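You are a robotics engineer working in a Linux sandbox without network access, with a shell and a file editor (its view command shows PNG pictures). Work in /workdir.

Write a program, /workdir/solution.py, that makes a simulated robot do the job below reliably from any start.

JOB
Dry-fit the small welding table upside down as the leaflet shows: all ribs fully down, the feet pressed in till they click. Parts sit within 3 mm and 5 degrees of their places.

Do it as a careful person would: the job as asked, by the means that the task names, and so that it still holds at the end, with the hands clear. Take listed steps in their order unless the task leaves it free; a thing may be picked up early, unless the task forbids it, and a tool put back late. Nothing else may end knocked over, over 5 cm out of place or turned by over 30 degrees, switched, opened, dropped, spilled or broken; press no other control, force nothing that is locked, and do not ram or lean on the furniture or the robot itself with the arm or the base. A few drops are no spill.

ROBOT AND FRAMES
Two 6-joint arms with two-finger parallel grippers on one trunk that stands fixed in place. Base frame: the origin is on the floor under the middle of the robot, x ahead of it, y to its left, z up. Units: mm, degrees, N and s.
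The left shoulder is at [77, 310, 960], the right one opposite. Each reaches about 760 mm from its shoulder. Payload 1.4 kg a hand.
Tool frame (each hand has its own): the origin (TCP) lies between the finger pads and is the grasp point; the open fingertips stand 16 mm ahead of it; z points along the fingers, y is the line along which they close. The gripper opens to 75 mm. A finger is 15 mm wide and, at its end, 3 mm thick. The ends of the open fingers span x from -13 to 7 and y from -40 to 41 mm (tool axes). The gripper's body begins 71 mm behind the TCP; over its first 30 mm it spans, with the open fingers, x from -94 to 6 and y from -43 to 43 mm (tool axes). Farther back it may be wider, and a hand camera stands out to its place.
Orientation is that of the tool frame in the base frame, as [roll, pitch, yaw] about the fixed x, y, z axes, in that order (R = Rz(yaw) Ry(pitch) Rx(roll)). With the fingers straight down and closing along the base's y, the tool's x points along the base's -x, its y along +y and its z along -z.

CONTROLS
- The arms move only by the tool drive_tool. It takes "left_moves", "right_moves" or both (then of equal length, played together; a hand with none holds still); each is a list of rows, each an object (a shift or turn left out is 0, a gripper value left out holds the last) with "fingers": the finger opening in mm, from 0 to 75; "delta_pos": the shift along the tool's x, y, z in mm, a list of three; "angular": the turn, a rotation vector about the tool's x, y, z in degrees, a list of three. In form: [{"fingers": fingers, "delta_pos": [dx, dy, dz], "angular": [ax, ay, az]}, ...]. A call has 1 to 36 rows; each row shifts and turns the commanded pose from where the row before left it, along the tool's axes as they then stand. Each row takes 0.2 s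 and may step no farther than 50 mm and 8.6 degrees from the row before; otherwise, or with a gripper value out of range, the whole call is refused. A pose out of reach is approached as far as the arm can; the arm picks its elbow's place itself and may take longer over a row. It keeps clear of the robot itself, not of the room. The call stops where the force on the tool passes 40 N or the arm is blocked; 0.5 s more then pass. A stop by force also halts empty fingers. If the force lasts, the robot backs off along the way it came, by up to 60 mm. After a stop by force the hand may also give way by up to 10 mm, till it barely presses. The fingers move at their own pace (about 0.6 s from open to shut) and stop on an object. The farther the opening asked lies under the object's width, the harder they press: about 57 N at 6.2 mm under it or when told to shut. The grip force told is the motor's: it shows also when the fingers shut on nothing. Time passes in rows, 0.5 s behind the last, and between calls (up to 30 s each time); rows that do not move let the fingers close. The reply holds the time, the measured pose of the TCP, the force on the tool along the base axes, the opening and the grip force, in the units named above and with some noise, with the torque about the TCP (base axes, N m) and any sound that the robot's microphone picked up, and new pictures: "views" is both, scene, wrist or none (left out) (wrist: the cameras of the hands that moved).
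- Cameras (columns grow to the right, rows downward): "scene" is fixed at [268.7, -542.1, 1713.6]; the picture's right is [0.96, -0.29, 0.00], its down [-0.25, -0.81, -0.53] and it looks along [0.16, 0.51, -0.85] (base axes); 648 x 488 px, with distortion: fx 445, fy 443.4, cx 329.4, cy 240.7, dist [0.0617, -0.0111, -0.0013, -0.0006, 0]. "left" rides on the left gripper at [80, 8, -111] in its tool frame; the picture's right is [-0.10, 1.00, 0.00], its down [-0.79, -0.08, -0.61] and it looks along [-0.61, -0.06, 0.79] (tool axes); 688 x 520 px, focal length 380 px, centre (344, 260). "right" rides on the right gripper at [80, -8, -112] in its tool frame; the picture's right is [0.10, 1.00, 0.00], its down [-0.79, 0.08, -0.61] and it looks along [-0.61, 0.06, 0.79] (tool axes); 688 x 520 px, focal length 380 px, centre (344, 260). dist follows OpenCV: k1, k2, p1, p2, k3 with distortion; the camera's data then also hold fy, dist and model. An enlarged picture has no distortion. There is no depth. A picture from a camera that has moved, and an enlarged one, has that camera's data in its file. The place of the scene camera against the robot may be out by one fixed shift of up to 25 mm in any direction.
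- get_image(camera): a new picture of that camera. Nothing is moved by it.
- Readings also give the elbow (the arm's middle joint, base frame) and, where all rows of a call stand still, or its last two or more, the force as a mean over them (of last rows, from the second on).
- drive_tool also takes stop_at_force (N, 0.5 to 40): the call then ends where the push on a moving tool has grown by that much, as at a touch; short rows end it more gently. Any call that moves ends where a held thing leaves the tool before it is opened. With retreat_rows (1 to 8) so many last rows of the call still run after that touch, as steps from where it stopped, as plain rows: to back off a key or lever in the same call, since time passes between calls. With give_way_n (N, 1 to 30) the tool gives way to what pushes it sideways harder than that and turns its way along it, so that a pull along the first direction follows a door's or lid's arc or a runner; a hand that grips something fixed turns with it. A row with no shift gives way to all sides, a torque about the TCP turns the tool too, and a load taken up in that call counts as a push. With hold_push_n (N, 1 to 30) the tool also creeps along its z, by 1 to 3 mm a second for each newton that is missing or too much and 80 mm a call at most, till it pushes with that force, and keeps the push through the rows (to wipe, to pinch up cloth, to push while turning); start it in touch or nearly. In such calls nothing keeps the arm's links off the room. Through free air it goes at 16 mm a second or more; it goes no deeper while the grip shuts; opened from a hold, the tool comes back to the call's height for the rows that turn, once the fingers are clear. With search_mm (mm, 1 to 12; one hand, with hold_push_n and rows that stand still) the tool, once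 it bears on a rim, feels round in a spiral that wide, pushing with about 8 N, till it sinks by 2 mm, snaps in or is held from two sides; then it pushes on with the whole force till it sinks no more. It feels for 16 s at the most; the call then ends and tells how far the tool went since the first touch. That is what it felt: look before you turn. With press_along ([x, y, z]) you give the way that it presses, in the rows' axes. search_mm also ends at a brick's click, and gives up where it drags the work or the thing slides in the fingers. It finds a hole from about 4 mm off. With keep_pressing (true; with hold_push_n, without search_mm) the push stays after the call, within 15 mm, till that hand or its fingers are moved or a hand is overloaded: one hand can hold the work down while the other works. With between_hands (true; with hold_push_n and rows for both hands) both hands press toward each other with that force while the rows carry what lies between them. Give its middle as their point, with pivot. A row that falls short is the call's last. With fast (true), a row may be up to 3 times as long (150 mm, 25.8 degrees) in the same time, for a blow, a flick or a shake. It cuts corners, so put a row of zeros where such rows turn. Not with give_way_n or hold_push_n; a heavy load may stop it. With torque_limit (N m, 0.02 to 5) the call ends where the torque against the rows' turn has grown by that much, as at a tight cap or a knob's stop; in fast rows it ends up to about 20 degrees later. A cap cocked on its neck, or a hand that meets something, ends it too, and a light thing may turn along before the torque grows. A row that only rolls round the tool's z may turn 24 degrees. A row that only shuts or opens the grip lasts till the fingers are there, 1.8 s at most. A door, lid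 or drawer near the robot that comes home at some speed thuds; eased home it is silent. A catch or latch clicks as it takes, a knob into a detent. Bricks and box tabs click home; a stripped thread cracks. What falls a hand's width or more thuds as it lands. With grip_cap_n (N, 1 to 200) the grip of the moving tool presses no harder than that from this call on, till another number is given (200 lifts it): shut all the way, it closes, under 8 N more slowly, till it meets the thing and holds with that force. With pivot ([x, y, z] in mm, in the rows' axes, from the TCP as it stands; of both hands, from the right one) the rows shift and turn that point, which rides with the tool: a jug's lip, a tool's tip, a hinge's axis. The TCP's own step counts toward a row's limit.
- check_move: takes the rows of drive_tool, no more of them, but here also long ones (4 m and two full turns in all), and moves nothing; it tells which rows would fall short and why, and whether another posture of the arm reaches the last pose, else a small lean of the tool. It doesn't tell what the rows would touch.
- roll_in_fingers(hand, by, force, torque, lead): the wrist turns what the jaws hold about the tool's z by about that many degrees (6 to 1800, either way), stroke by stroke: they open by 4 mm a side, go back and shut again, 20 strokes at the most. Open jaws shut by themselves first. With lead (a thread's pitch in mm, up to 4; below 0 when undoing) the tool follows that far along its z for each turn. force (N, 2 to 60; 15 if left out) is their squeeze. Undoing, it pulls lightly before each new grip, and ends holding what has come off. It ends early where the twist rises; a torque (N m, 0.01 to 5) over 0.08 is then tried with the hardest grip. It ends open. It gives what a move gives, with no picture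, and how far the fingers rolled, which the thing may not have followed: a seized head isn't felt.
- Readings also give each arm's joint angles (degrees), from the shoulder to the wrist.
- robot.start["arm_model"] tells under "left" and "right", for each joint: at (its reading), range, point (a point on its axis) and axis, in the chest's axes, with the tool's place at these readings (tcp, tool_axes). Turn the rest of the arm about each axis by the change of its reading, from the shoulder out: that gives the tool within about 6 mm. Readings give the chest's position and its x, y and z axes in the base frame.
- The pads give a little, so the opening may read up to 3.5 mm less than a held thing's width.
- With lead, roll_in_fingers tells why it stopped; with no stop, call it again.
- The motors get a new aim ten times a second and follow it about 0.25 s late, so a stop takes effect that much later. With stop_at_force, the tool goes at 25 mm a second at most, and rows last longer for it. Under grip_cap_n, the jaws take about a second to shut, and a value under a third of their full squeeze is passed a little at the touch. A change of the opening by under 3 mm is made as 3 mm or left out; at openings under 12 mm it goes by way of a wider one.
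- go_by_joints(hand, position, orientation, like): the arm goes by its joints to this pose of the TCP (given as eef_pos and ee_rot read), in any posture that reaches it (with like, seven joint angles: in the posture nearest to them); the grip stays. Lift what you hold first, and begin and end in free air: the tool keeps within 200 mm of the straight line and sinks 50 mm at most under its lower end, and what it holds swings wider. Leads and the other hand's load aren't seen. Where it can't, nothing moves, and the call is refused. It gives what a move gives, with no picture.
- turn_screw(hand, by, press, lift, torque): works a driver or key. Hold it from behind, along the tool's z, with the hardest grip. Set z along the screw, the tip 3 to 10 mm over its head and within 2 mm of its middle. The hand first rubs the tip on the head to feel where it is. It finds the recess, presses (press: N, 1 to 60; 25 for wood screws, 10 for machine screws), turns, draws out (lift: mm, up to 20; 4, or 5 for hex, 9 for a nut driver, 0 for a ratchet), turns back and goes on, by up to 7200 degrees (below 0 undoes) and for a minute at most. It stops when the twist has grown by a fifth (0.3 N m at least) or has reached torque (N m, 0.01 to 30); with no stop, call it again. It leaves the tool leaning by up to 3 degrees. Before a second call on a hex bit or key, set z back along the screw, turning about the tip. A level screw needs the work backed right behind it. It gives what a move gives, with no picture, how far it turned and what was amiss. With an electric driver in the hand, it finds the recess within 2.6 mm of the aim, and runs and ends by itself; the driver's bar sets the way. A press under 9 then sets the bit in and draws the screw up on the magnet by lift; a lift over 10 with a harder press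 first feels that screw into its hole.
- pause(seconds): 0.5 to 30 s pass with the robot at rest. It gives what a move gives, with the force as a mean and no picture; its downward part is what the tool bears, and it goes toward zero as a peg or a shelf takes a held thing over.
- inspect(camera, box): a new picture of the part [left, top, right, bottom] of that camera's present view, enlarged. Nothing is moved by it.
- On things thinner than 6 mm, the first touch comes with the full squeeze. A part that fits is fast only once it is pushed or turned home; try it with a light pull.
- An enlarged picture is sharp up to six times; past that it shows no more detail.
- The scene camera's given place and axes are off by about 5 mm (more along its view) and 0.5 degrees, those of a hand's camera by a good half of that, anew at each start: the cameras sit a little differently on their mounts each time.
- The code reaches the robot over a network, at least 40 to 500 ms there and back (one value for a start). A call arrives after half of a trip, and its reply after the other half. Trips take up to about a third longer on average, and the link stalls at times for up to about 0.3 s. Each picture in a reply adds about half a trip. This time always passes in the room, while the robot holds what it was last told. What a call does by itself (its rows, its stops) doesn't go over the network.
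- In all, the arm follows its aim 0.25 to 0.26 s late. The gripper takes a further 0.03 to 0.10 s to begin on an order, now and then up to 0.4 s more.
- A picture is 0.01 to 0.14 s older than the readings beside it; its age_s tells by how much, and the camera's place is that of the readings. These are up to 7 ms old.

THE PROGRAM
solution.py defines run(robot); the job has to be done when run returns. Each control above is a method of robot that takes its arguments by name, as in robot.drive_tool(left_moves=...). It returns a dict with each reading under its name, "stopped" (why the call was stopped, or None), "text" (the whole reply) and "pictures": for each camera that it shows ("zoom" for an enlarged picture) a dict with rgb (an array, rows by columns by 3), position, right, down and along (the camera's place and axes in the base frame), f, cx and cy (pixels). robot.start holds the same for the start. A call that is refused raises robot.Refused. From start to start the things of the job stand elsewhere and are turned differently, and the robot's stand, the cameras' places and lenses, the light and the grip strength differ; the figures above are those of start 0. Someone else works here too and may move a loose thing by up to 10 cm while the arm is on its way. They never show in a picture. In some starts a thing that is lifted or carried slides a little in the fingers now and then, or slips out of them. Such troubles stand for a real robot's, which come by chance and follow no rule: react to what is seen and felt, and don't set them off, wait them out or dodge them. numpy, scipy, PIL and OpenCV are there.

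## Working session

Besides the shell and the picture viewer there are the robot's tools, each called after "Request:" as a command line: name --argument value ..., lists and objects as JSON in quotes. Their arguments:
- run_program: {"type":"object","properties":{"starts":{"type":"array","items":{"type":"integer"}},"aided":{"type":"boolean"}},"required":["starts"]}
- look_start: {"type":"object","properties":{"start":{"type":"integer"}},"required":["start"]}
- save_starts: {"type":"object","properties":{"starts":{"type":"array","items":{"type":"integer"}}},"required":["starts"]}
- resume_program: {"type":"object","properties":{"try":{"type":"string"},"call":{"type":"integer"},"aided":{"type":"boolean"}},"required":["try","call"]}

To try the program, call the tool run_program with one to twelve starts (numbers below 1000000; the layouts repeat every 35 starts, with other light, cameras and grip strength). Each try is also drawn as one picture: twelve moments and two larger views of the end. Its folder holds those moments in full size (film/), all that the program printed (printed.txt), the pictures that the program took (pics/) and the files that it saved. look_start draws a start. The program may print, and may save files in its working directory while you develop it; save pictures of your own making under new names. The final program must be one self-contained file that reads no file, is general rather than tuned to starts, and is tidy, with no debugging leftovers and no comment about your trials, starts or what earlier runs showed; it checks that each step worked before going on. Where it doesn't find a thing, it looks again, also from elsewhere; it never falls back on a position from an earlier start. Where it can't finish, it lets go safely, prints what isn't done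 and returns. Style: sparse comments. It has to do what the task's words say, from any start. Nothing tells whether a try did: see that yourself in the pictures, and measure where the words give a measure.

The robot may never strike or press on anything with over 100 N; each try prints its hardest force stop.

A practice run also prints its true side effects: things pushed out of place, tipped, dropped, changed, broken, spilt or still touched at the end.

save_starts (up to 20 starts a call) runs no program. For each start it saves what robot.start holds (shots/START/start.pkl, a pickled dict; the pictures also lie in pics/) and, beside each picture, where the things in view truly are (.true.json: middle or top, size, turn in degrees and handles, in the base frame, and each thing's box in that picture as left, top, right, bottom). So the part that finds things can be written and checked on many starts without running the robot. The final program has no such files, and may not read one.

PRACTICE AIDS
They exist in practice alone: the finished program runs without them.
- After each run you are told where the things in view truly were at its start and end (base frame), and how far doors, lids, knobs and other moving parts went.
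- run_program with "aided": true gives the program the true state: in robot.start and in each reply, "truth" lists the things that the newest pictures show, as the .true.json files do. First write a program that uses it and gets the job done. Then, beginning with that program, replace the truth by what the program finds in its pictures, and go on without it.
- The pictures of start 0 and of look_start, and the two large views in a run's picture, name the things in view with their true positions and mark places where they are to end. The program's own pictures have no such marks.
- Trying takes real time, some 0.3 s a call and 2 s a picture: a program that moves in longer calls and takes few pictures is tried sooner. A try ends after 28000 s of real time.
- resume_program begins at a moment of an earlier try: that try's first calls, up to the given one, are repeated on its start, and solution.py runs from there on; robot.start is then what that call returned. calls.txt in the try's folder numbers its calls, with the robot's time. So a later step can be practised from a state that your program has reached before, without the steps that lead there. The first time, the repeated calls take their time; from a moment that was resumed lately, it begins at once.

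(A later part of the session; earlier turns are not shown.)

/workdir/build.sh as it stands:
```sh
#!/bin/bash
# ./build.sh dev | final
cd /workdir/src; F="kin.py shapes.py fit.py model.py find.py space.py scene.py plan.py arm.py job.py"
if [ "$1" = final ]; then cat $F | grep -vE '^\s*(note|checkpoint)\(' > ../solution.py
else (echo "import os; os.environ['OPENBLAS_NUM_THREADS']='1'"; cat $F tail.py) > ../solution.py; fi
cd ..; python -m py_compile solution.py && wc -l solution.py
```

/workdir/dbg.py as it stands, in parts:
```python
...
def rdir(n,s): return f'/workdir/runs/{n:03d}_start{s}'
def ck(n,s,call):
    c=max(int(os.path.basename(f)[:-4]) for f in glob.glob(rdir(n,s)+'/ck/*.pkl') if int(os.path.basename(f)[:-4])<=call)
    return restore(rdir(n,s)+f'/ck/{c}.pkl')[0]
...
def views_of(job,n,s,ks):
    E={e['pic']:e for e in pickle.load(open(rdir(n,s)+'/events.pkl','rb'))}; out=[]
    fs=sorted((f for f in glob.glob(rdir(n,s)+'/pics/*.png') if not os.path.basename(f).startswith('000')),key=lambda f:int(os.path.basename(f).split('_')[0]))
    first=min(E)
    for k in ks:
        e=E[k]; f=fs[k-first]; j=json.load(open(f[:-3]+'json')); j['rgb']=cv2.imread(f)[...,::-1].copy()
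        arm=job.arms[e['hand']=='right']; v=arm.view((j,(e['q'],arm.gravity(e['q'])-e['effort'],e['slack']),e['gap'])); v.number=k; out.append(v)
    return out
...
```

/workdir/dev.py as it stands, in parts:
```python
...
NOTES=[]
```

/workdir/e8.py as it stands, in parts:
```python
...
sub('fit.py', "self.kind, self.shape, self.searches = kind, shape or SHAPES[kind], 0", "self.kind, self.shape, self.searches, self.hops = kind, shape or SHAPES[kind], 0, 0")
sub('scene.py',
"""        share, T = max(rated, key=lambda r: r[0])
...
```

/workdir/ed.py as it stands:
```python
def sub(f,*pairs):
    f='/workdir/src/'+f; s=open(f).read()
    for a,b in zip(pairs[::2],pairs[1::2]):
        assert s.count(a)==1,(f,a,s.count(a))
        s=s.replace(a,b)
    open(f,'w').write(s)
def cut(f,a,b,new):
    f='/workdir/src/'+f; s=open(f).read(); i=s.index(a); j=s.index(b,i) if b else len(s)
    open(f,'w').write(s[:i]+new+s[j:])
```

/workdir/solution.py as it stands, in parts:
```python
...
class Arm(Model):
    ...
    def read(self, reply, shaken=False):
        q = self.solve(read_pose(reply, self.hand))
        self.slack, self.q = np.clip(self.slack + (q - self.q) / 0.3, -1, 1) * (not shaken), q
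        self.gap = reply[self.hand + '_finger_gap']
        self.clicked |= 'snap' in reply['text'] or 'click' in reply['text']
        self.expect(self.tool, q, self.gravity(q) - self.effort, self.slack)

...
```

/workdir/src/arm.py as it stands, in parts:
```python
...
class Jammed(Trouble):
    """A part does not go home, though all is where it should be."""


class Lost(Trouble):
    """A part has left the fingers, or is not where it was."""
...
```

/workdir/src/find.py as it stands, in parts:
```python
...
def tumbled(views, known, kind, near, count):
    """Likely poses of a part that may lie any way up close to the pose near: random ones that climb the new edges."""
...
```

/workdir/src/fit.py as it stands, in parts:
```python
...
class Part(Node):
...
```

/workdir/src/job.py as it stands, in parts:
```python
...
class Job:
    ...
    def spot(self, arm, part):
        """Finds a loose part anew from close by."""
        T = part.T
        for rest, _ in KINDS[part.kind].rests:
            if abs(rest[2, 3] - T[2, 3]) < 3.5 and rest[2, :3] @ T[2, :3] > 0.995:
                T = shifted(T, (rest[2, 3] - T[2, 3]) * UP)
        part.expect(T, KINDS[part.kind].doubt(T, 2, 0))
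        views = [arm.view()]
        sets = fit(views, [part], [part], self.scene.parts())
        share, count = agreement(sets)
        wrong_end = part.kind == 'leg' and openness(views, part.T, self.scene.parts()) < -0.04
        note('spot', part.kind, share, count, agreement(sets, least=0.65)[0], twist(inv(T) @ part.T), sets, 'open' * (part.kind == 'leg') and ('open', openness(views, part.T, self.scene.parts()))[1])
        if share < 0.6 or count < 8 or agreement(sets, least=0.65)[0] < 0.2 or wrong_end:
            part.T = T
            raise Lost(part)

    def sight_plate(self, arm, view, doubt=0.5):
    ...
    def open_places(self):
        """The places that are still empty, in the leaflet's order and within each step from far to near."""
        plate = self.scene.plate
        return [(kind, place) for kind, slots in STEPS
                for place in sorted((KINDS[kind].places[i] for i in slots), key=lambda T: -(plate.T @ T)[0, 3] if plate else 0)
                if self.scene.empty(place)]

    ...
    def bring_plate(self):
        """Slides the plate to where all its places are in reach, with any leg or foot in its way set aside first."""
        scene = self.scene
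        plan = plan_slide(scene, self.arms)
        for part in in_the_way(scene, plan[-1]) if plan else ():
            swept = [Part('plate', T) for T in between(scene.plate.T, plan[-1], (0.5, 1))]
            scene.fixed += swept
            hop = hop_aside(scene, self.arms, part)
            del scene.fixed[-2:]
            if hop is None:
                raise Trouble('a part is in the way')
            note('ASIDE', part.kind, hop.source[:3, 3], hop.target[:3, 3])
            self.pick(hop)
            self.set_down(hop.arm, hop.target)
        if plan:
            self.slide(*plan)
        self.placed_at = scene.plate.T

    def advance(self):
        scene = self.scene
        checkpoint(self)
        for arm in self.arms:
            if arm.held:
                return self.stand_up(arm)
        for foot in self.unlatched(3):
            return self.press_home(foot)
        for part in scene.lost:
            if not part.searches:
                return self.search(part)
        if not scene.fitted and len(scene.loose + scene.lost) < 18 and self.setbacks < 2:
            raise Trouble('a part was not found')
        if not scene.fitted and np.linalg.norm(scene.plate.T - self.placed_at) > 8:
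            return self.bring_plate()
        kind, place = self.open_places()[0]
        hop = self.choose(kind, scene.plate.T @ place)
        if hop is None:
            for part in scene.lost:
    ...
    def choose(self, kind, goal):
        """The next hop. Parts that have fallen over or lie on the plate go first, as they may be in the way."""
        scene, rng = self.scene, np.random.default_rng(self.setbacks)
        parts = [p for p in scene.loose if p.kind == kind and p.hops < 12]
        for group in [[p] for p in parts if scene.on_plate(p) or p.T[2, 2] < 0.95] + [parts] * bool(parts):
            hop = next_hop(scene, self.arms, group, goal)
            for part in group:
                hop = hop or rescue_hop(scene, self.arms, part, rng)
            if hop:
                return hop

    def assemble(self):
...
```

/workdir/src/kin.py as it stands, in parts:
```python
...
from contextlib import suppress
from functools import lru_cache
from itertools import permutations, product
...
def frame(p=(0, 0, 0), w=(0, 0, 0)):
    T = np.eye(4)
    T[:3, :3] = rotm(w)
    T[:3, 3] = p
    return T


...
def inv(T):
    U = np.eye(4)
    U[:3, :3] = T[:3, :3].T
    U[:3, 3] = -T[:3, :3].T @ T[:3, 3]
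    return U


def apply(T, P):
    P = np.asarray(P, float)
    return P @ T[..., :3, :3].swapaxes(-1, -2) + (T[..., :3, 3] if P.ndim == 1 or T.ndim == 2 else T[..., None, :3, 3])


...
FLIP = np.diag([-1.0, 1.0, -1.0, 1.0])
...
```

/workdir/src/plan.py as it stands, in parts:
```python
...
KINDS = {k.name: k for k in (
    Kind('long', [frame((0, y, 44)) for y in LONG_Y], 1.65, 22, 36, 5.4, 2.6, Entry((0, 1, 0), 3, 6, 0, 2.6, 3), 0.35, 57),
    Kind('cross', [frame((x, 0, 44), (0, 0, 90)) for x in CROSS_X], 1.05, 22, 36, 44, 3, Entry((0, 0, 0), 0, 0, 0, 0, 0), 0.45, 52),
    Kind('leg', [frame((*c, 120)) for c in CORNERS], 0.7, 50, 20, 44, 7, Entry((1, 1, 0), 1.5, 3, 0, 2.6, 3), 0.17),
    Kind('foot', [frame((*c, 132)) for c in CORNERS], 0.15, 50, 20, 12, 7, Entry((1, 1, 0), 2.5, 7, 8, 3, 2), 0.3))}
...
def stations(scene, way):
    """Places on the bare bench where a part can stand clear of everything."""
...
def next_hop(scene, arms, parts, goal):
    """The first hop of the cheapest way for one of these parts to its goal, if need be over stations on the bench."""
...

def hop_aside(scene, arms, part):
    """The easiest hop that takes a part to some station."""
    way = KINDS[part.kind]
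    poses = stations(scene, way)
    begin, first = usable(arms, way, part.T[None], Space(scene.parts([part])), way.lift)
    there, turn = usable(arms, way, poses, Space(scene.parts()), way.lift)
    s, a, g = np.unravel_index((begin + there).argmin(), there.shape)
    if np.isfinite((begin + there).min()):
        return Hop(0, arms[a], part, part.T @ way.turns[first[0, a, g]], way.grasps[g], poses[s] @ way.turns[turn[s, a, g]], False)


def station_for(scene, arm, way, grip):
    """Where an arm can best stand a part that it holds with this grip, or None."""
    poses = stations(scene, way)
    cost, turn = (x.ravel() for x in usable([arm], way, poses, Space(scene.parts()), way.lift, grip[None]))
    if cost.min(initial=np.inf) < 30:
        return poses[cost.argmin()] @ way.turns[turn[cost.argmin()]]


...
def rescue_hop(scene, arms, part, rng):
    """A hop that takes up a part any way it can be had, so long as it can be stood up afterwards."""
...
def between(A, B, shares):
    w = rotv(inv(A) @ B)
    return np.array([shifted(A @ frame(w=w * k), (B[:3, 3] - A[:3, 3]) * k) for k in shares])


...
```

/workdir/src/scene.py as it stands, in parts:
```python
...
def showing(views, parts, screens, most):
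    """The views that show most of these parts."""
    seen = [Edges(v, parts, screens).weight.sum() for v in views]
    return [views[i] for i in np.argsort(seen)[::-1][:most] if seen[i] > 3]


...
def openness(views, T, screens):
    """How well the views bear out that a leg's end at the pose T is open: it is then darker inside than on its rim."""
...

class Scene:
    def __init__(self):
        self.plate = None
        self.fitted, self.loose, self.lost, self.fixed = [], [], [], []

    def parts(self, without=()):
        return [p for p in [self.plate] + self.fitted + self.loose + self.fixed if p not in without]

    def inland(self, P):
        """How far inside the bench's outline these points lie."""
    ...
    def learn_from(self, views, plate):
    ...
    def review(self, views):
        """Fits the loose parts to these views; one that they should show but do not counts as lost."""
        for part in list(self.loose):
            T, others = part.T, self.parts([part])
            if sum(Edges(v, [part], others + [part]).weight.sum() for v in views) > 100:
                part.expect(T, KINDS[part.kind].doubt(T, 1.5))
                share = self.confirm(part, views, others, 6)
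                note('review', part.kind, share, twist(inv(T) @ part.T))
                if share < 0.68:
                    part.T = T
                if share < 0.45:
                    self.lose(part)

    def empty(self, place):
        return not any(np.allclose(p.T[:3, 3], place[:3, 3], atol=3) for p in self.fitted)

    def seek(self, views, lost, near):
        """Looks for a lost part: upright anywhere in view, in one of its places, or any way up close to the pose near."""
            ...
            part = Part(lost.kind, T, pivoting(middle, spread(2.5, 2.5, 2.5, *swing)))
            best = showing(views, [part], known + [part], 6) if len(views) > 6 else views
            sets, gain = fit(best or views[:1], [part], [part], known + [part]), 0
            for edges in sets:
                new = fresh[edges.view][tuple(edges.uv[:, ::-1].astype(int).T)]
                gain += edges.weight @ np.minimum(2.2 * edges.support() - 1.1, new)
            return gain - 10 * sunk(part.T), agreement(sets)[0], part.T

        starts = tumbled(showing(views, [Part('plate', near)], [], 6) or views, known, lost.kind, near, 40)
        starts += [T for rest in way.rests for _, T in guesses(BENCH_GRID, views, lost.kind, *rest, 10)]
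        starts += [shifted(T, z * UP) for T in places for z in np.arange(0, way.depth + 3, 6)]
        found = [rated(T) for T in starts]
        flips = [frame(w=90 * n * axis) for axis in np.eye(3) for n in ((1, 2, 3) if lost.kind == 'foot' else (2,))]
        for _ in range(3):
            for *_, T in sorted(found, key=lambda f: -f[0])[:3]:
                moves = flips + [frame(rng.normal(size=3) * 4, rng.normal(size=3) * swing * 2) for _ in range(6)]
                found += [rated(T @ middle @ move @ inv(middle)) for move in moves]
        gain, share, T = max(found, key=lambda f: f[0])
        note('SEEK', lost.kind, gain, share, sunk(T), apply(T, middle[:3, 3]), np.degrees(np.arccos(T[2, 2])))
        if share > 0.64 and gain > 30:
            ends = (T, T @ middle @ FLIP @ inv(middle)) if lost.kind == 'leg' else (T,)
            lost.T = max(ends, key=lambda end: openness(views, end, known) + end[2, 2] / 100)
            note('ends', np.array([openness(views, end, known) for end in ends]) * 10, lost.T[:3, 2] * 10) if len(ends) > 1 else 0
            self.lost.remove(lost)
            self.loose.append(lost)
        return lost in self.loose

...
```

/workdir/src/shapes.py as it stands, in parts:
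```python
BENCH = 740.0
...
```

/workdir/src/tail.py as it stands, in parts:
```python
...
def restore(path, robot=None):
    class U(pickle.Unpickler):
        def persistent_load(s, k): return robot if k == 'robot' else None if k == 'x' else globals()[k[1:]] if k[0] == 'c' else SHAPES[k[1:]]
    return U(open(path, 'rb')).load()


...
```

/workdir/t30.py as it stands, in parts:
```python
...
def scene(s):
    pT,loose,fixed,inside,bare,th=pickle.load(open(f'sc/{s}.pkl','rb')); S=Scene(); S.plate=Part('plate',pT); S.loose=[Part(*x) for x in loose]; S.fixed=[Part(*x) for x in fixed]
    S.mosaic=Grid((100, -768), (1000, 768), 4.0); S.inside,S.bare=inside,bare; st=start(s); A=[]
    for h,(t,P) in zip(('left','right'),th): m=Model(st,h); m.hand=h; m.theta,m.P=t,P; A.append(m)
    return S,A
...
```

```bash
cd /workdir; grep -nE "spot cross|SEEK|review cross|TROUBLE|HOP cross|set down|gripped|letting|gather|held cross" runs/042_start98/log.txt | cut -d: -f2- | awk '$1>200' | cut -c1-170 | head -70
```

```text
207 597 letting go [-0.7 -0.2 -0.5 0.3 -0.2 0.2]
211 604 HOP cross right True 5.91 [518.0 -369.3 792.0] [505.1 -17.3 790.0] [-2.5 -30.0] 5.00 [0.0 0.0 0.0]
214 619 spot cross 0.99 74.53 0.99 [0.5 0.2 0.3 -0.5 0.2 -0.1] #68 
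218 635 gripped 4.40 [2.4 -0.3 1.2 -0.0 0.3 0.1]
223 652 held cross 0.89 82.91 [-0.1 0.4 -0.4 -0.1 0.4 -0.1] [0.2 0.1 0.2 0.2 0.1 0.1] #69 #70
223 652 held cross 0.89 82.92 [-0.1 0.4 -0.4 -0.1 0.4 -0.1] [0.2 0.2 0.2 0.2 0.1 0.1] #69 #70
226 659 held cross 0.91 78.37 [0.2 -0.0 0.2 -0.0 -0.3 -0.1] [0.2 0.1 0.2 0.1 0.1 0.1] #71 #72
226 659 held cross 0.89 78.94 [0.3 -0.0 0.2 -0.0 -0.4 -0.1] [0.2 0.2 0.2 0.2 0.1 0.1] #71 #72
234 675 held cross 0.86 49.45 [0.0 0.0 0.1 0.1 0.1 0.0] [0.2 0.1 0.3 0.2 0.2 0.1] #73 #74
234 675 held cross 0.84 49.44 [-0.2 0.1 0.1 0.1 -0.1 0.1] [0.2 0.2 0.4 0.3 0.2 0.1] #73 #74
235 680 letting go [-0.3 0.6 -0.7 -0.1 -0.2 -0.0]
239 687 HOP cross right True 7.02 [519.0 -225.5 792.5] [488.6 46.9 790.0] [-2.5 -30.0] 5.00 [0.0 0.0 0.0]
241 696 spot cross 0.97 68.53 0.97 [1.3 -1.7 0.5 -0.4 0.2 -0.4] #77 
244 708 gripped 4.40 [1.3 -0.2 1.0 -0.0 0.1 0.0]
247 713 TROUBLE Lost cross pick
261 762 review cross 0.82 [-1.3 -1.2 0.4 -0.7 -0.9 -0.3]
261 762 review cross 0.91 [-1.2 -1.7 -1.0 -0.6 -0.1 -0.3]
261 762 review cross 0.75 [-0.9 -2.4 1.3 1.1 -0.0 -0.5]
261 762 review cross 0.86 [-1.2 -1.7 2.5 1.1 -0.2 -0.3]
261 762 SEEK cross 313.00 0.85 0 [518.2 -227.3 772.4] 0.26
261 762 review cross 0.81 [-0.1 0.0 0.2 0.0 -0.2 0.0]
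261 762 review cross 0.91 [0.0 -0.0 -0.0 -0.0 -0.0 0.0]
261 762 review cross 0.80 [0.0 0.0 0.0 0.0 0.0 0.0]
261 762 review cross 0.90 [0.0 -0.0 0.0 0.0 -0.0 0.0]
261 762 review cross 0.84 [-0.0 -0.0 -0.0 0.0 -0.0 0.0]
261 762 HOP cross right True 7.02 [518.3 -227.4 794.4] [488.6 46.9 790.0] [-2.5 -30.0] 5.00 [0.0 0.0 0.0]
264 802 spot cross 0.89 79.30 0.89 [1.4 0.4 0.6 -0.6 0.1 -0.1] #84 
268 818 gripped 4.40 [1.5 0.1 1.3 0.1 0.1 -0.1]
273 836 held cross 0.90 84.55 [-1.2 -0.0 -0.6 0.2 -0.0 -0.3] [0.1 0.2 0.2 0.2 0.1 0.1] #85 #86
273 836 held cross 0.90 84.89 [-1.0 -0.2 -0.5 0.4 0.2 -0.5] [0.1 0.2 0.2 0.2 0.1 0.1] #85 #86
276 843 held cross 0.97 83.21 [0.3 0.1 -0.0 0.0 0.1 -0.0] [0.1 0.1 0.2 0.2 0.1 0.1] #87 #88
286 867 held cross 0.88 81.13 [-0.1 0.1 0.2 -0.2 0.2 0.0] [0.2 0.1 0.2 0.2 0.1 0.1] #89 #90
286 867 held cross 0.89 81.15 [-0.2 0.1 0.2 -0.4 0.1 0.1] [0.2 0.2 0.2 0.3 0.1 0.1] #89 #90
287 873 letting go [-0.8 -0.4 -0.4 0.1 -0.2 -0.0]
291 880 HOP cross right True 5.38 [518.3 -192.0 794.4] [529.9 -116.0 790.0] [-2.5 -30.0] 5.00 [0.0 0.0 0.0]
293 890 spot cross 0.96 77.46 0.95 [-0.2 0.9 0.2 -1.1 -0.1 0.0] #93 
297 906 gripped 4.40 [1.2 0.7 0.5 -0.2 0.2 -0.0]
301 914 held cross 0.95 76.35 [0.6 0.2 -4.5 -0.1 -0.2 -0.1] [0.2 0.2 0.3 0.2 0.2 0.1] #94 #95
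304 920 held cross 0.98 75.42 [-0.2 0.1 -0.2 0.0 -0.1 0.1] [0.2 0.1 0.3 0.1 0.2 0.1] #96 #97
313 942 held cross 0.90 47.05 [-0.1 0.0 0.4 0.1 -0.1 0.1] [0.2 0.1 0.3 0.2 0.2 0.1] #98 #99
313 942 held cross 0.86 51.21 [-0.1 0.0 0.7 0.2 0.1 0.1] [0.3 0.2 0.4 0.3 0.3 0.1] #98 #99
314 948 letting go [-0.4 0.0 -0.2 -0.0 -0.2 -0.1]
318 954 HOP cross right True 5.89 [516.7 -298.8 792.7] [521.4 -81.1 790.0] [-1.7 -20.0] 5.00 [0.0 0.0 0.0]
320 963 spot cross 0.97 73.71 0.97 [-0.4 -0.1 0.2 -0.3 0.4 -0.2] #102 
323 975 gripped 4.40 [0.9 0.3 0.8 0.2 0.2 -0.1]
327 984 held cross 0.95 76.30 [1.0 0.3 -0.6 -0.0 0.1 -0.1] [0.3 0.2 0.3 0.2 0.3 0.1] #103 #104
330 991 held cross 0.89 76.16 [0.7 -0.0 -0.1 -0.1 -0.2 -0.1] [0.3 0.1 0.3 0.2 0.3 0.1] #105 #106
330 991 held cross 0.90 76.16 [0.8 -0.0 -0.1 -0.1 -0.2 -0.1] [0.3 0.2 0.3 0.2 0.3 0.1] #105 #106
340 1015 held cross 0.97 24.31 [-0.2 -0.0 0.0 0.0 0.1 -0.1] [0.5 0.2 0.6 0.2 0.5 0.1] #107 #108
341 1021 letting go [-0.3 0.4 0.1 -0.1 0.0 -0.1]
345 1028 HOP cross right True 11.91 [517.0 -335.2 791.2] [472.1 111.3 790.0] [-16.5 -30.0] 5.00 [0.0 0.0 0.0]
347 1037 spot cross 0.97 77.73 0.95 [0.6 1.0 0.5 -0.1 0.0 0.2] #111 
350 1049 gripped 4.40 [1.7 -0.2 0.6 -0.2 0.4 -0.0]
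355 1062 held cross 0.90 148.34 [-0.1 -0.1 -0.6 -0.0 0.1 -0.4] [0.1 0.2 0.1 0.1 0.1 0.1] #112 #113
355 1062 held cross 0.88 153.00 [-0.4 0.2 -0.5 -0.2 -0.0 -0.3] [0.1 0.2 0.1 0.1 0.1 0.1] #112 #113
358 1068 held cross 0.91 150.60 [0.2 -0.0 0.1 0.1 -0.1 0.0] [0.1 0.1 0.1 0.1 0.1 0.1] #114 #115
358 1068 held cross 0.90 150.61 [0.2 -0.0 0.1 0.2 -0.1 0.0] [0.1 0.2 0.1 0.1 0.1 0.1] #114 #115
369 1100 held cross 0.56 115.04 [0.1 -0.3 -0.6 0.5 0.5 0.2] [0.2 0.2 0.2 0.2 0.1 0.1] #116 #117
369 1100 held cross 0.87 118.60 [-0.1 0.3 -4.1 0.4 0.2 0.4] [0.2 0.2 0.2 0.2 0.1 0.1] #116 #117
370 1105 letting go [-0.3 0.0 -0.2 -0.2 0.0 -0.1]
374 1112 HOP cross right False 7.03 [517.4 -263.1 794.5] False [-4.2 -25.0] 5.00 [0.0 0.0 0.0]
376 1124 spot cross 0.95 61.95 0.95 [-0.3 -0.7 0.2 -0.2 0.1 0.1] #120 
379 1136 gripped 4.40 [3.0 0.3 1.8 -0.0 0.4 -0.1]
381 1138 held cross 0.95 36.48 [-0.1 0.1 0.4 0.2 0.1 -0.1] [1.3 0.2 1.0 0.2 0.9 0.1] #121
384 1149 held cross 0.95 36.53 [-0.1 0.1 0.1 -0.1 -0.3 0.0] [1.3 0.2 1.1 0.2 0.9 0.1] #122
386 1157 set down [0.4 -1.7 0.4 -0.1 0.0 -0.0]
387 1161 letting go [-0.5 0.2 -0.0 -0.0 0.0 -0.1]
389 1168 HOP cross right False 6.76 [411.6 -219.5 784.4] False [-15.1 -10.0] 5.00 [0.0 0.0 0.0]
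391 1175 spot cross 0.96 54.82 0.96 [-0.3 0.4 0.1 1.6 -0.1 0.1] #123 
394 1187 gripped 4.40 [-0.3 0.9 1.1 -0.2 0.0 -0.2]
```

```bash
cd /workdir; grep -E "spot|SEEK|review|TROUBLE|HOP|ASIDE|FORCED|gather|slide|seen" runs/042_start111/log.txt | cut -c1-170 | head -50
```

```text
50 110 gather long 0 [25.6 25.1 24.7 23.4]
50 110 gather cross 0 [36.6 35.6 35.6 35.2 35.0 34.9]
50 110 gather leg 0 [19.9 19.2 17.1 10.9]
50 110 gather foot 0 [27.4 26.8 25.1 25.0]
52 132 spot leg 0.97 32.71 0.97 [-1.5 -2.1 -0.0 -0.2 0.3 -1.2] #23 0.00
80 230 FORCED flipped True
80 230 slide 789.35 113.43 165.11
80 230 ASIDE leg [396.8 90.5 860.7] [370.0 380.0 860.0]
82 239 spot leg 0.98 84.36 0.76 [0.2 -0.9 -0.8 0.0 -0.4 0.7] #29 0.30
87 257 FORCED leg [460.6 135.9 956.3]
90 263 TROUBLE Lost leg bring_plate
104 314 review long 0.88 [1.2 -0.0 -0.5 0.3 -0.2 0.1]
104 314 review long 0.88 [0.8 0.1 -0.2 -0.1 -0.2 0.2]
104 314 review long 0.87 [1.1 -0.0 -0.0 0.4 -0.3 0.0]
104 314 review long 0.96 [0.5 1.7 2.9 0.0 -0.1 0.3]
104 314 review cross 0.96 [-0.8 -1.6 0.8 -0.5 -0.3 -0.1]
104 314 review leg 0.97 [-0.6 -0.1 -0.0 0.0 -0.4 -0.4]
104 314 SEEK leg 13.01 0.95 0 [790.5 214.1 800.5] 179.52
104 314 slide 787.29 110.70 142.89
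104 314 ASIDE foot [403.9 -172.2 764.4] [370.0 -388.0 764.0]
107 347 spot foot 0.84 41.83 0.84 [0.9 0.9 -1.2 -0.0 -0.1 -0.7] #36 
151 474 HOP long left True 8.93 [552.8 302.8 797.3] [526.5 -1.7 790.0] [-3.2 -40.0] 5.00 [0.0 0.0 0.0]
154 487 spot long 0.93 77.23 0.92 [1.0 -1.1 -0.1 0.1 -0.3 -0.3] #41 
174 552 seen [0.8 0.1 0.5 -0.4 -0.3 0.0]
179 565 HOP long left True 6.85 [550.5 267.0 797.1] [490.7 -6.7 790.0] [-2.5 -30.0] 5.00 [0.0 0.0 0.0]
182 576 spot long 0.95 84.49 0.94 [1.1 -1.0 -0.1 0.2 -0.2 0.0] #50 
199 624 seen [0.6 -0.3 1.1 0.0 -0.7 0.2]
204 638 HOP long left True 5.20 [547.9 231.2 796.9] [393.0 -20.8 790.0] [-1.7 -20.0] 5.00 [0.0 0.0 0.0]
206 648 spot long 0.96 87.15 0.95 [0.6 -0.1 -0.2 0.4 0.0 -0.1] #59 
228 715 seen [0.9 3.6 17.8 2.1 6.8 0.2]
244 761 seen [4.4 8.8 22.8 2.6 3.8 0.8]
263 818 seen [3.8 12.9 30.2 2.5 -0.1 2.4]
279 865 seen [3.3 12.4 30.1 2.4 -0.0 2.2]
280 869 TROUBLE Jammed('a part does not go in') [<FrameSummary file solution.py, line 2178 in insert>] 
289 900 HOP long left True 4.81 [490.8 420.3 790.4] [393.9 -20.4 790.0] [-15.7 -20.0] 5.00 [0.0 0.0 0.0]
291 908 spot long 0.99 98.66 0.97 [0.8 -0.6 0.5 0.3 -0.4 -0.1] #82 
314 977 seen [3.2 5.5 17.6 2.0 6.7 -0.3]
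330 1024 seen [9.2 7.0 17.5 2.4 6.7 -0.7]
349 1081 seen [7.5 14.4 20.0 4.3 4.2 -0.4]
365 1130 seen [13.7 19.8 33.6 5.0 -3.6 0.3]
366 1134 TROUBLE Jammed('a part does not go in') [<FrameSummary file solution.py, line 2178 in insert>] 
401 1258 review cross 0.96 [1.6 -0.9 0.5 -0.8 -0.7 -0.3]
401 1258 review cross 0.78 [7.8 0.3 -1.0 1.1 0.2 0.0]
401 1258 review cross 0.83 [0.2 -0.9 1.2 0.5 -0.9 -0.3]
401 1258 review leg 0.76 [-2.1 -1.0 1.3 0.2 -0.3 -0.9]
401 1258 SEEK long 406.26 0.84 0 [432.5 -102.3 749.2] 90.82
401 1258 review cross 0.94 [-0.3 0.1 0.2 0.4 -0.0 0.0]
401 1258 review cross 0.79 [-0.0 -0.0 -0.0 0.0 0.0 0.0]
401 1258 review cross 0.83 [-0.0 0.1 0.1 -0.1 -0.1 0.0]
401 1258 review leg 0.76 [-0.0 -0.0 0.0 0.0 0.0 0.0]
```

```bash
cd /workdir; cat > m2.py <<'E'
import sys,glob,os,cv2,numpy as np
d='runs/'+sys.argv[1]; fs=sorted((f for f in glob.glob(d+'/pics/*.png') if not os.path.basename(f).startswith('000')),key=lambda f:int(os.path.basename(f).split('_')[0]))
ims=[cv2.convertScaleAbs(cv2.resize(cv2.imread(fs[int(k)-1]),(516,390),interpolation=cv2.INTER_AREA),alpha=1.5) for k in sys.argv[2:]]
while len(ims)%3: ims.append(ims[0]*0)
cv2.imwrite('/tmp/m.png',np.vstack([np.hstack(ims[i:i+3]) for i in range(0,len(ims),3)]))
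E
python m2.py 042_start111 30 31 32 33 34 35
```

```text
(no output)
```

View /tmp/m.png

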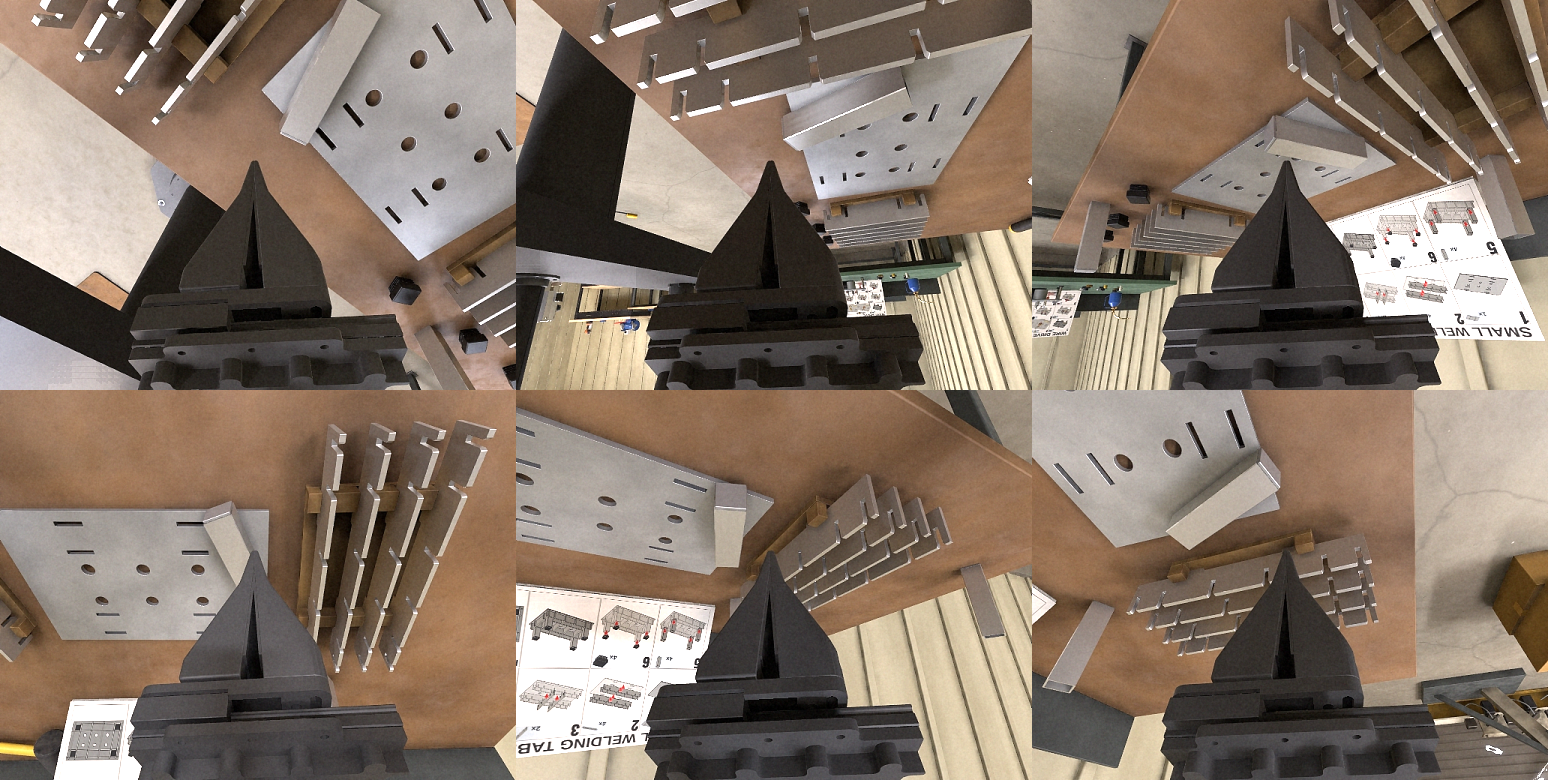

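```bash
cd /workdir; cat > t79.py <<'E'
from dbg import *
n,s=42,111
print(sorted(int(os.path.basename(f)[:-4]) for f in glob.glob(rdir(n,s)+'/ck/*.pkl'))[:6])
j,_,p=restore(rdir(n,s)+'/ck/104.pkl'); print(p)
views=views_of(j,n,s,range(30,36)); sc=j.scene
lost=sc.lost[0]; print(lost.middle, sc.plate.T[:3,3])
sc.learn_from(views,sc.plate)
known=sc.parts()
st=tumbled(showing(views,[Part('plate',lost.T)],[],6) or views,known,'leg',lost.T,40)
print(len(showing(views,[Part('plate',lost.T)],[],6)))
for T in st[:12]: print(np.round(apply(T,(0,0,-60))),np.round(T[:3,2],2))
print(sc.seek(views,lost,lost.T),NOTES[-2:])
E
time python t79.py
```

```text
[80, 90, 104, 151, 179, 204]
35
[460.57 135.9  956.31] [560.54 -11.95 746.  ]
1
[504. 189. 789.] [-0.96  0.03  0.29]
[510. 191. 781.] [-0.97  0.03  0.24]
[499. 190. 820.] [-0.94  0.14 -0.32]
[493. 158. 805.] [ 0.95 -0.01 -0.3 ]
[493. 186. 816.] [-0.9   0.    0.44]
[509. 162. 773.] [ 0.98 -0.05 -0.17]
[497. 191. 786.] [-0.9  -0.02  0.43]
[505. 161. 784.] [ 0.97 -0.04 -0.24]
[511. 164. 761.] [-1.    0.08  0.02]
[511. 162. 771.] [-1.    0.06 -0.01]
[456. 116. 796.] [0.07 0.98 0.16]
[523. 161. 771.] [-0.98  0.04  0.19]
True [('SEEK', 'leg', np.float64(171.93942642961397), np.float64(0.8567213320195005), np.int64(0), array([522.54, 111.32, 760.92]), np.float64(90.24870643612847)), ('ends', array([ 0., -4.]), array([ 9.66,  2.59, -0.04]))]
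real	0m23.502s
user	0m22.788s
sys	0m0.672s
```

```bash
cd /workdir; cat > e.py <<'E'
from ed import *
sub('scene.py', '''        starts = tumbled(showing(views, [Part('plate', near)], [], 6) or views, known, lost.kind, near, 40)
''', '''        patch = Part('plate', frame((*(near @ middle)[:2, 3], BENCH)))
        starts = tumbled(showing(views, [patch], [], 6) or views, known, lost.kind, near, 40)
''', '''            ends = (T, T @ middle @ FLIP @ inv(middle)) if lost.kind == 'leg' else (T,)
''', '''            ends = (T, T @ END_OVER_END) if lost.kind == 'leg' else (T,)
''', '''class Scene:
''', '''END_OVER_END = frame((0, 0, -120)) @ FLIP


class Scene:
''')
sub('job.py', '''        wrong_end = part.kind == 'leg' and openness(views, part.T, self.scene.parts()) < -0.04
''', '', ''' or wrong_end:
            part.T = T
            raise Lost(part)
''', ''':
            part.T = T
            raise Lost(part)
        if part.kind == 'leg' and openness(views, part.T, self.scene.parts()) < -0.04:
            part.T = part.T @ END_OVER_END
            raise Snag('a leg stands on its open end')
''')
E
python e.py; sed -i 's/Jammed/Snag/g' src/*.py; sed -i 's/"""A part does not go home, though all is where it should be."""/"""A step has failed, though everything is known to be where it is."""/' src/arm.py; time python t79.py | tail -14; cat dry.py
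```

```text
1
[504. 189. 789.] [-0.96  0.03  0.29]
[510. 191. 781.] [-0.97  0.03  0.24]
[499. 190. 820.] [-0.94  0.14 -0.32]
[493. 158. 805.] [ 0.95 -0.01 -0.3 ]
[493. 186. 816.] [-0.9   0.    0.44]
[509. 162. 773.] [ 0.98 -0.05 -0.17]
[497. 191. 786.] [-0.9  -0.02  0.43]
[505. 161. 784.] [ 0.97 -0.04 -0.24]
[511. 164. 761.] [-1.    0.08  0.02]
[511. 162. 771.] [-1.    0.06 -0.01]
[456. 116. 796.] [0.07 0.98 0.16]
[523. 161. 771.] [-0.98  0.04  0.19]
True [('SEEK', 'leg', np.float64(174.32505254930027), np.float64(0.8590746719253525), np.int64(0), array([522.51, 111.44, 760.97]), np.float64(90.27992277664201)), ('ends', array([ 0., -4.]), array([ 9.66,  2.59, -0.05]))]
from dev import *
import dev,sys,traceback
from t30 import scene as load_scene
CONF={}
dev.CONF=CONF; dev.traceback=traceback; dev.checkpoint=lambda j:None
class FA(Arm):
    def __init__(s,m,st,job):
        s.__dict__.update(m.__dict__); s.side=1 if s.hand=='left' else -1; s.job=job
        s.mount=inv(read_pose(st,s.hand))@campose(st['pictures'][s.hand]); s.tool,s.held,s.load,s.clicked,s.gap,s.bumped=Node(np.eye(4)),None,0.,False,0,False
        s.sample=View(st['pictures'][s.hand],s.tool,s.mount,0); s.rows=0
        s.q=s.joints_for(Job.parking(s)); s.tool.T=s.pose(s.q)
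    def play(s,qs,extra=0.,fingers=None,nudge=0.,shaken=False):
        if s.room(qs).min()<0: s.job.log.append('LIMIT%.0f'%s.room(qs).min())
        if s.held and len(qs)>18: s.job.H.setdefault(s.held.kind,[]).append(float(np.mean(apply(s.pose(qs[:max(len(qs)-15,1)],s.USUAL)@s.held.T,s.held.shape.hull[0]*(0,0,1))[...,2])-BENCH))
        s.q=qs[-1]; s.tool.T=s.pose(s.q,s.gravity(s.q)-s.carrying(s.q)-(np.array(extra)[-1] if np.ndim(extra) else 0)); s.rows+=len(qs)
        if fingers is not None: s.gap=fingers
        s.clicked=True; return True
    def sync(s): pass
    def grip(s,o): s.gap=o or s.job.width-.5
    def view(s,shot=None): return s.sample
class DJ(Job):
    def __init__(j,s,rng=None):
        j.scene,A=load_scene(s); st=start(s); j.log=[]; j.H={}
        if rng is not None:
            C=frame((*rng.normal(size=2)*5,0),(0,0,rng.normal()*1.))
            for p in j.scene.parts(): p.T=C@p.T
        j.arms=[FA(m,st,j) for m in A]; j.arms[0].partner,j.arms[1].partner=j.arms[::-1]
        j.busy,j.placed_at,j.setbacks=None,np.eye(4),0
    def spot(j,*a): pass
    def sight_plate(j,*a): return True
    sight=sight_held=lambda j,*a,**k:True
    def check(j,*a): pass
    def take(j,hop): j.width=hop.width; Job.take(j,hop)
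    def pick(j,hop): j.log.append(hop.arm.hand[0]+('%.0f'%hop.cost if hop.final else '>' if hop.target is not None else 'R%.0f>'%hop.cost)); Job.pick(j,hop)
    def grip_plate(j,arm,grasp,gap): arm.line(j.scene.plate.T@grasp)
    def slide(j,arm,grasp,gap,target):
        j.log.append('slide%s%.0f'%((target-j.scene.plate.T)[:2,3].round(),rotv(inv(j.scene.plate.T)@target)[2])); Job.slide(j,arm,grasp,gap,target)
    def hand_over(j,g): r=Job.hand_over(j,g); j.log.append('H' if r else 'NOH'); return r
    def lay_down(j,arm): j.log.append('LAY'); Job.lay_down(j,arm); p=j.scene.lost.pop(); j.scene.loose.append(p)
    def go_on(j,until=None):
        n=0
        while j.open_places() and n<60 and not(until and until()):
            n+=1
            try: j.advance()
            except Trouble as t:
                j.log.append('!!'+str(t)+'@'+'/'.join(f.name for f in traceback.extract_tb(t.__traceback__)[2:])); j.setbacks+=1
                if j.setbacks>3: break
dev.fit=lambda *a,**k:[]; dev.agreement=lambda *a,**k:(0,0)
if __name__=='__main__':
    for s in eval(sys.argv[1]):
        if s==16: continue
        t0=time.time(); j=DJ(s,np.random.default_rng(int(sys.argv[2])+s*100) if len(sys.argv)>2 else None); j.go_on()
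        print(s,' '.join(j.log),{k:(round(np.mean(v)),round(max(v))) for k,v in j.H.items()},'rows',sum(a.rows for a in j.arms),'%.0fs'%(time.time()-t0),flush=True)
real	0m28.886s
user	0m28.185s
sys	0m0.682s
```

```bash
cd /workdir; cat > e.py <<'E'
from ed import *
sub('plan.py', '''def hop_aside(scene, arms, part):
    """The easiest hop that takes a part to some station."""
    way = KINDS[part.kind]
    poses = stations(scene, way)
''', '''def hop_aside(scene, arms, part, shunned, distance):
    """The easiest hop that takes a part to a station at least that far from some points."""
    way = KINDS[part.kind]
    poses = stations(scene, way)
    poses = poses[cdist(poses[:, :2, 3], shunned[:, :2]).min(1) > distance]
''', '''def station_for(''', '''def clearing_hop(scene, arms, plan, points):
    """A hop that sets aside a leg or foot which stands near some points and keeps a plan from giving a hop."""
    standing = [p for p in scene.loose if not KINDS[p.kind].rib and p.T[2, 2] > 0.95 and p.hops < 6]
    for part in [p for p in standing if 1 < cdist([p.middle], points).min() < 200]:
        scene.loose.remove(part)
        freed = plan()
        scene.loose.append(part)
        hop = freed and hop_aside(scene, arms, part, points, 200)
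        if hop:
            return hop


def station_for(''')
sub('job.py', '''            swept = [Part('plate', T) for T in between(scene.plate.T, plan[-1], (0.5, 1))]
            scene.fixed += swept
            hop = hop_aside(scene, self.arms, part)
            del scene.fixed[-2:]
''', '''            swept = apply(between(scene.plate.T, plan[-1], (0.5, 1)), scene.plate.shape.pieces[:, :3])
            hop = hop_aside(scene, self.arms, part, swept.reshape(-1, 3), 42)
''', '''            hop = next_hop(scene, self.arms, group, goal)
            for part in group:
                hop = hop or rescue_hop(scene, self.arms, part, rng)
            if hop:
                return hop
''', '''            points = np.array([goal[:3, 3]] + [p.middle for p in group])
            for plan in [partial(next_hop, scene, arms, group, goal)] + [partial(rescue_hop, scene, arms, p, rng) for p in group]:
                hop = plan() or clearing_hop(scene, arms, plan, points)
                if hop:
                    return hop
''', '''        scene, rng = self.scene, np.random.default_rng(self.setbacks)
''', '''        scene, arms, rng = self.scene, self.arms, np.random.default_rng(self.setbacks)
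''', '''            if not part.searches:
''', '''            if part.searches < 2:
''')
sub('kin.py','from functools import lru_cache','from functools import lru_cache, partial')
E
python e.py; cat > t80.py <<'E'
from dbg import *
import dev
j=ck(42,98,374); sc=j.scene
kind,place=j.open_places()[0]; goal=sc.plate.T@place; print(kind,goal[:3,3])
t=time.time(); hop=j.choose(kind,goal); print(time.time()-t,hop.part.kind,hop.source[:3,3],hop.target is not None and hop.target[:3,3],hop.arm.hand)
hop.part.T=hop.target
t=time.time(); hop=j.choose(kind,goal); print(time.time()-t,hop.part.kind,hop.source[:3,3],hop.target is not None and hop.target[:3,3],hop.arm.hand,hop.final,hop.cost)
E
python t80.py
```

```text
cross [463.81 146.02 790.  ]
0.253507137298584 leg [332.17 123.36 861.57] [338. 444. 860.] left
0.023067712783813477 cross [ 517.44 -263.06  794.54] [463.81 146.02 790.  ] right True 28.19843656677376
```

```bash
cd /workdir; ./build.sh final; python -m pyflakes solution.py 2>&1 | head; python - <<'E'
import ast,re,collections
src=open('/workdir/solution.py').read(); t=ast.parse(src)
names=collections.Counter(re.findall(r'[A-Za-z_]\w*',src))
defs=[]
for n in ast.walk(t):
    if isinstance(n,(ast.FunctionDef,ast.ClassDef)): defs.append(n.name)
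    if isinstance(n,ast.Attribute) and isinstance(n.ctx,ast.Store): defs.append(n.attr)
    if isinstance(n,ast.Name) and isinstance(n.ctx,ast.Store): defs.append(n.id)
    if isinstance(n,ast.alias): defs.append((n.asname or n.name).split('.')[0])
print([d for d in set(defs) if names[d]<2])
for f in ast.walk(t):
    if isinstance(f,ast.FunctionDef):
        st={n.id for n in ast.walk(f) if isinstance(n,ast.Name) and isinstance(n.ctx,ast.Store)}|{a.arg for a in f.args.args}
        ld={n.id for n in ast.walk(f) if isinstance(n,ast.Name) and isinstance(n.ctx,ast.Load)}
        if st-ld-{'_','self'}: print(f.name,st-ld-{'_','self'})
stores={n.attr for n in ast.walk(t) if isinstance(n,ast.Attribute) and isinstance(n.ctx,ast.Store)}
loads={n.attr for n in ast.walk(t) if isinstance(n,ast.Attribute) and isinstance(n.ctx,ast.Load)}
print(stores-loads)
L=[len(l) for l in src.split('\n')]; print(len(L),[sum(x>k for x in L) for k in (120,130,140,150)])
E
grep -nE "note|CONF|traceback|checkpoint" solution.py; awk 'length>135{print NR": "length}' solution.py | tr '\n' ' '
```

```text
2335 solution.py
python3.13: No module named pyflakes
[]
sight {'sets'}
set()
2336 [70, 19, 3, 0]
319: 136 528: 146 1207: 137 1253: 136 1296: 142 1377: 136 1722: 137 2059: 142 
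```

```bash
cd /workdir; for f in kin shapes fit model find space scene plan arm job; do awk -v f=$f 'length>124 && $0 !~ /^ *note\(/ {print f":"NR": "$0}' src/$f.py; done
```

```text
shapes:31:                 self.edge(a + w * low, a + w * high, N[i - 1], N[i], self.CONVEX if np.cross(N[i - 1], N[i]) @ w > 0 else self.CONCAVE)
shapes:62:     cut = [(x + a, z + d * b) for x in notches for a, b in ((-4.3, 0), (-2.8, 3), (-2.8, 22.4), (2.8, 22.4), (2.8, 3), (4.3, 0))]
shapes:63:     tabs = [(x + a, -44 - b) for x in (-66, 66) for a, b in ((-15, 0), (-15, 3.5), (-13.5, 5.4), (13.5, 5.4), (15, 3.5), (15, 0))]
shapes:90:     return Shape([[(-bar - 11, -half, 0), (bar + 11, half, 8)]] + [[(x - 10, -half, 0), (x + 10, half, 26)] for x in (-bar, bar)])
fit:87:                 cv2.circle(mask, np.clip(uv, -5000, 5000).astype(int), int((r + 2) * self.f * np.linalg.norm(p) / p[2] ** 2) + 2, 1, -1)
fit:175:             J[:, 6 * i:6 * i + 6] = sign[:, None] * np.c_[grad @ M[:3, :3], np.radians(np.cross(P - M[:3, 3], grad)) @ M[:3, :3]]
model:20:         view, part = View(picture, Node(np.eye(4)), mount, gap), Part('fingers', np.eye(4), None, fingers, finger_outline(gap))
model:33:     MEAN = np.array([0, 0.2, -0.15, 0.6, 0, 0, 0, 0, -2.6, 0, -0.8, 0, -0.7, 0, -0.5, 0, 0, 0, 0.03, 0.11, 0.54, 1.4, 0.13, 0.1, 0.05])
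model:34:     SIGMA = np.array([1.2, 0.3, 0.3, 2, 2, 2.5, 20, 16, 1.5, 0.25, 0.3, 2, 0.6, 0.6, 0.8, 0.2, 0.2, 0.2, 0.03, 0.06, 0.25, 0.3, 0.04, 0.04, 0.04])
model:76:         H = np.array([twist(inv(T) @ self.pose(q, torque, slack, self.theta + d / 100)) for d in np.eye(len(self.theta))]).T * 100
find:137:     found = grid.best(edge_field(grid, views, z), lambda yaw: (P @ rotm((0, 0, yaw)).T, values * np.exp(2j * np.radians(yaw))), yaws)
find:145:     return ((cv2.GaussianBlur(g, (0, 0), blur) - 0.7 * cv2.GaussianBlur(g, (0, 0), 3 * blur)) * blur).view(np.complex64)[..., 0]
find:179:         cells = [((T[:, i] @ outline[0, :, :some] - low) / 3 + 0.5).astype(int) for i, low in zip((2, 0, 1), (BENCH - 3, *grid.low))]
find:204:         if len(found) < count and all(cdist(apply(T, P), apply(other, P)).min(1).mean() > length / 40 + 4 for other in found):
space:10:         balls += [(x, side * (gap / 2 + r), z, r) for x in np.linspace(back + r, 8 - r, 3 + (z < 0) + (z < -30)) for side in (-1, 1)]
space:19:     P = np.stack(np.meshgrid(*[np.linspace(a, b, 1 + int(np.ceil((b - a) / 11))) for a, b in zip(low, high)]), -1).reshape(-1, 3)
scene:38:         if ray[2] > 0.28 * np.linalg.norm(ray) and view.shows(uv).all() and not hidden(P.reshape(-1, 3), eye, screens).any():
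scene:103:         found = guesses(Grid(before[:2, 3] - 320, before[:2, 3] + 320, 2.0), views, 'plate', frame((0, 0, before[2, 3])), yaws, 4)
plan:44:         leans = {'leg': (-10, 5, 20, 30, 40, 50, 60, 75), 'foot': (-15, 0, 12, 24, 35, 45)}.get(name, (-15, 0, 10, 20, 30, 40))
plan:72:         cov = pivoting(frame(self.shape.hull.mean(0), -rotv(T)), spread(shift, shift, 0.8, 0.6, 0.6, shift * (0.5 if self.rib else 2.5)))
plan:79:     Kind('cross', [frame((x, 0, 44), (0, 0, 90)) for x in CROSS_X], 1.05, 22, 36, 44, 3, Entry((0, 0, 0), 0, 0, 0, 0, 0), 0.45, 52),
plan:118:         self.cost, self.arm, self.part, self.source, self.grasp, self.target, self.final = cost, arm, part, source, grasp, target, final
plan:135:     poses = np.array([frame((*p, 0), (0, 0, yaw)) for p in xy for yaw in range(0, 360 // len(way.turns), 30)]) @ way.standing
plan:157:             ahead, targets, final = np.minimum(through.min(0), ahead), np.where(better[..., None, None], via, targets), final & ~better
plan:161:         return Hop(total[p, a, g], arms[a], parts[p], parts[p].T @ way.turns[picks[p][1][0, a, g]], way.grasps[g], targets[a, g], final[a, g])
plan:173:         return Hop(0, arms[a], part, part.T @ way.turns[first[0, a, g]], way.grasps[g], poses[s] @ way.turns[turn[s, a, g]], False)
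plan:220:         apart = np.minimum(apart, Space([], hand(grip @ back, opening_for(width))).clearance(*hand(grasps, way.width), -1000))
plan:242:                     Space([], (Pa[-10:], ra[-10:])).clearance(Pb, rb).min(), Space([], (Pa, ra)).clearance(Pb[:, -10:], rb[-10:]).min())
plan:264:                 options += [Hop(c, arm, part, part.T, g, width=width, skew=skew) for c, g in zip(cost, grasps) if np.isfinite(c)]
plan:286:             clear = Space(built).clearance(apply(S.reshape(-1, 4, 4), balls[:, :3]), balls[:, 3], -6).reshape(S.shape[:3]).min(0)
arm:82:         """Takes the arm through joint readings, one a row. The soft joints get a lead for the load and the extra torques."""
arm:84:         rows = [row for q in np.clip(qs + self.spring(efforts) + nudge, self.LOW + 0.5, self.HIGH - 0.5) for row in self.rows_to(q)]
arm:134:         """Goes through tool poses while exerting forces at a point of the tool frame; shaking takes the joints' friction out."""
arm:200:     return np.c_[np.cos(angle), np.sin(angle), 0 * angle] * force * np.abs(np.sin(np.linspace(0, np.pi, count)))[:, None] ** 0.5
arm:217:         return self.base.T @ self.place @ frame(height * UP - short * self.short, lean * self.tilt + wiggle * UP) @ inv(self.end)
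arm:234:         return self.arm.bear(np.array([self.tool(*pose) for pose in poses]), self.tip, forces @ self.pose(0)[:3, :3].T, 0, shake)
arm:252:         self.push([(depth + z, 1, 1) for z in (3, 2, 1, 0, -1, -1, -1, -1, -1)], -np.outer([0] * 5 + [0.2, 0.5, 0.8, 1], load * UP), 0.7)
arm:271:                 self.push([(max(height - 5, 0), 0, 0, np.sin(k * 1.2)) for k in range(17)], circling(17, 1.5 + stuck) - 3 * UP)
arm:283:             self.push([(z,) for z in np.linspace(height, self.above, 4 + max(int((self.way.depth - height) / 4), 0))], np.zeros(3))
job:65:         poses = np.array([down(centre + rotm((0, 0, arm.side * bearing)) @ (away, 0, up), arm.side * bearing + 180 + aside, lean)
job:223:         slide = pivoting(inv(T), spread(6, 0.3, 6, 0.5, 7, 0.5)) + spread(20, 0, 0, 0, 0, 0) * KINDS[part.kind].rib * (len(views) - 1)
job:322:         play = spread(1.2, 0.6, 1.1, 0.7, 1.2, 0.6 if way.rib else 2) + np.outer(askew, askew) + spread(1, 0, 1, 1, 1, 1) * hop.skew.any() * 5
job:496:                 for place in sorted((KINDS[kind].places[i] for i in slots), key=lambda T: -(plate.T @ T)[0, 3] if plate else 0)
job:563:             for plan in [partial(next_hop, scene, arms, group, goal)] + [partial(rescue_hop, scene, arms, p, rng) for p in group]:
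```

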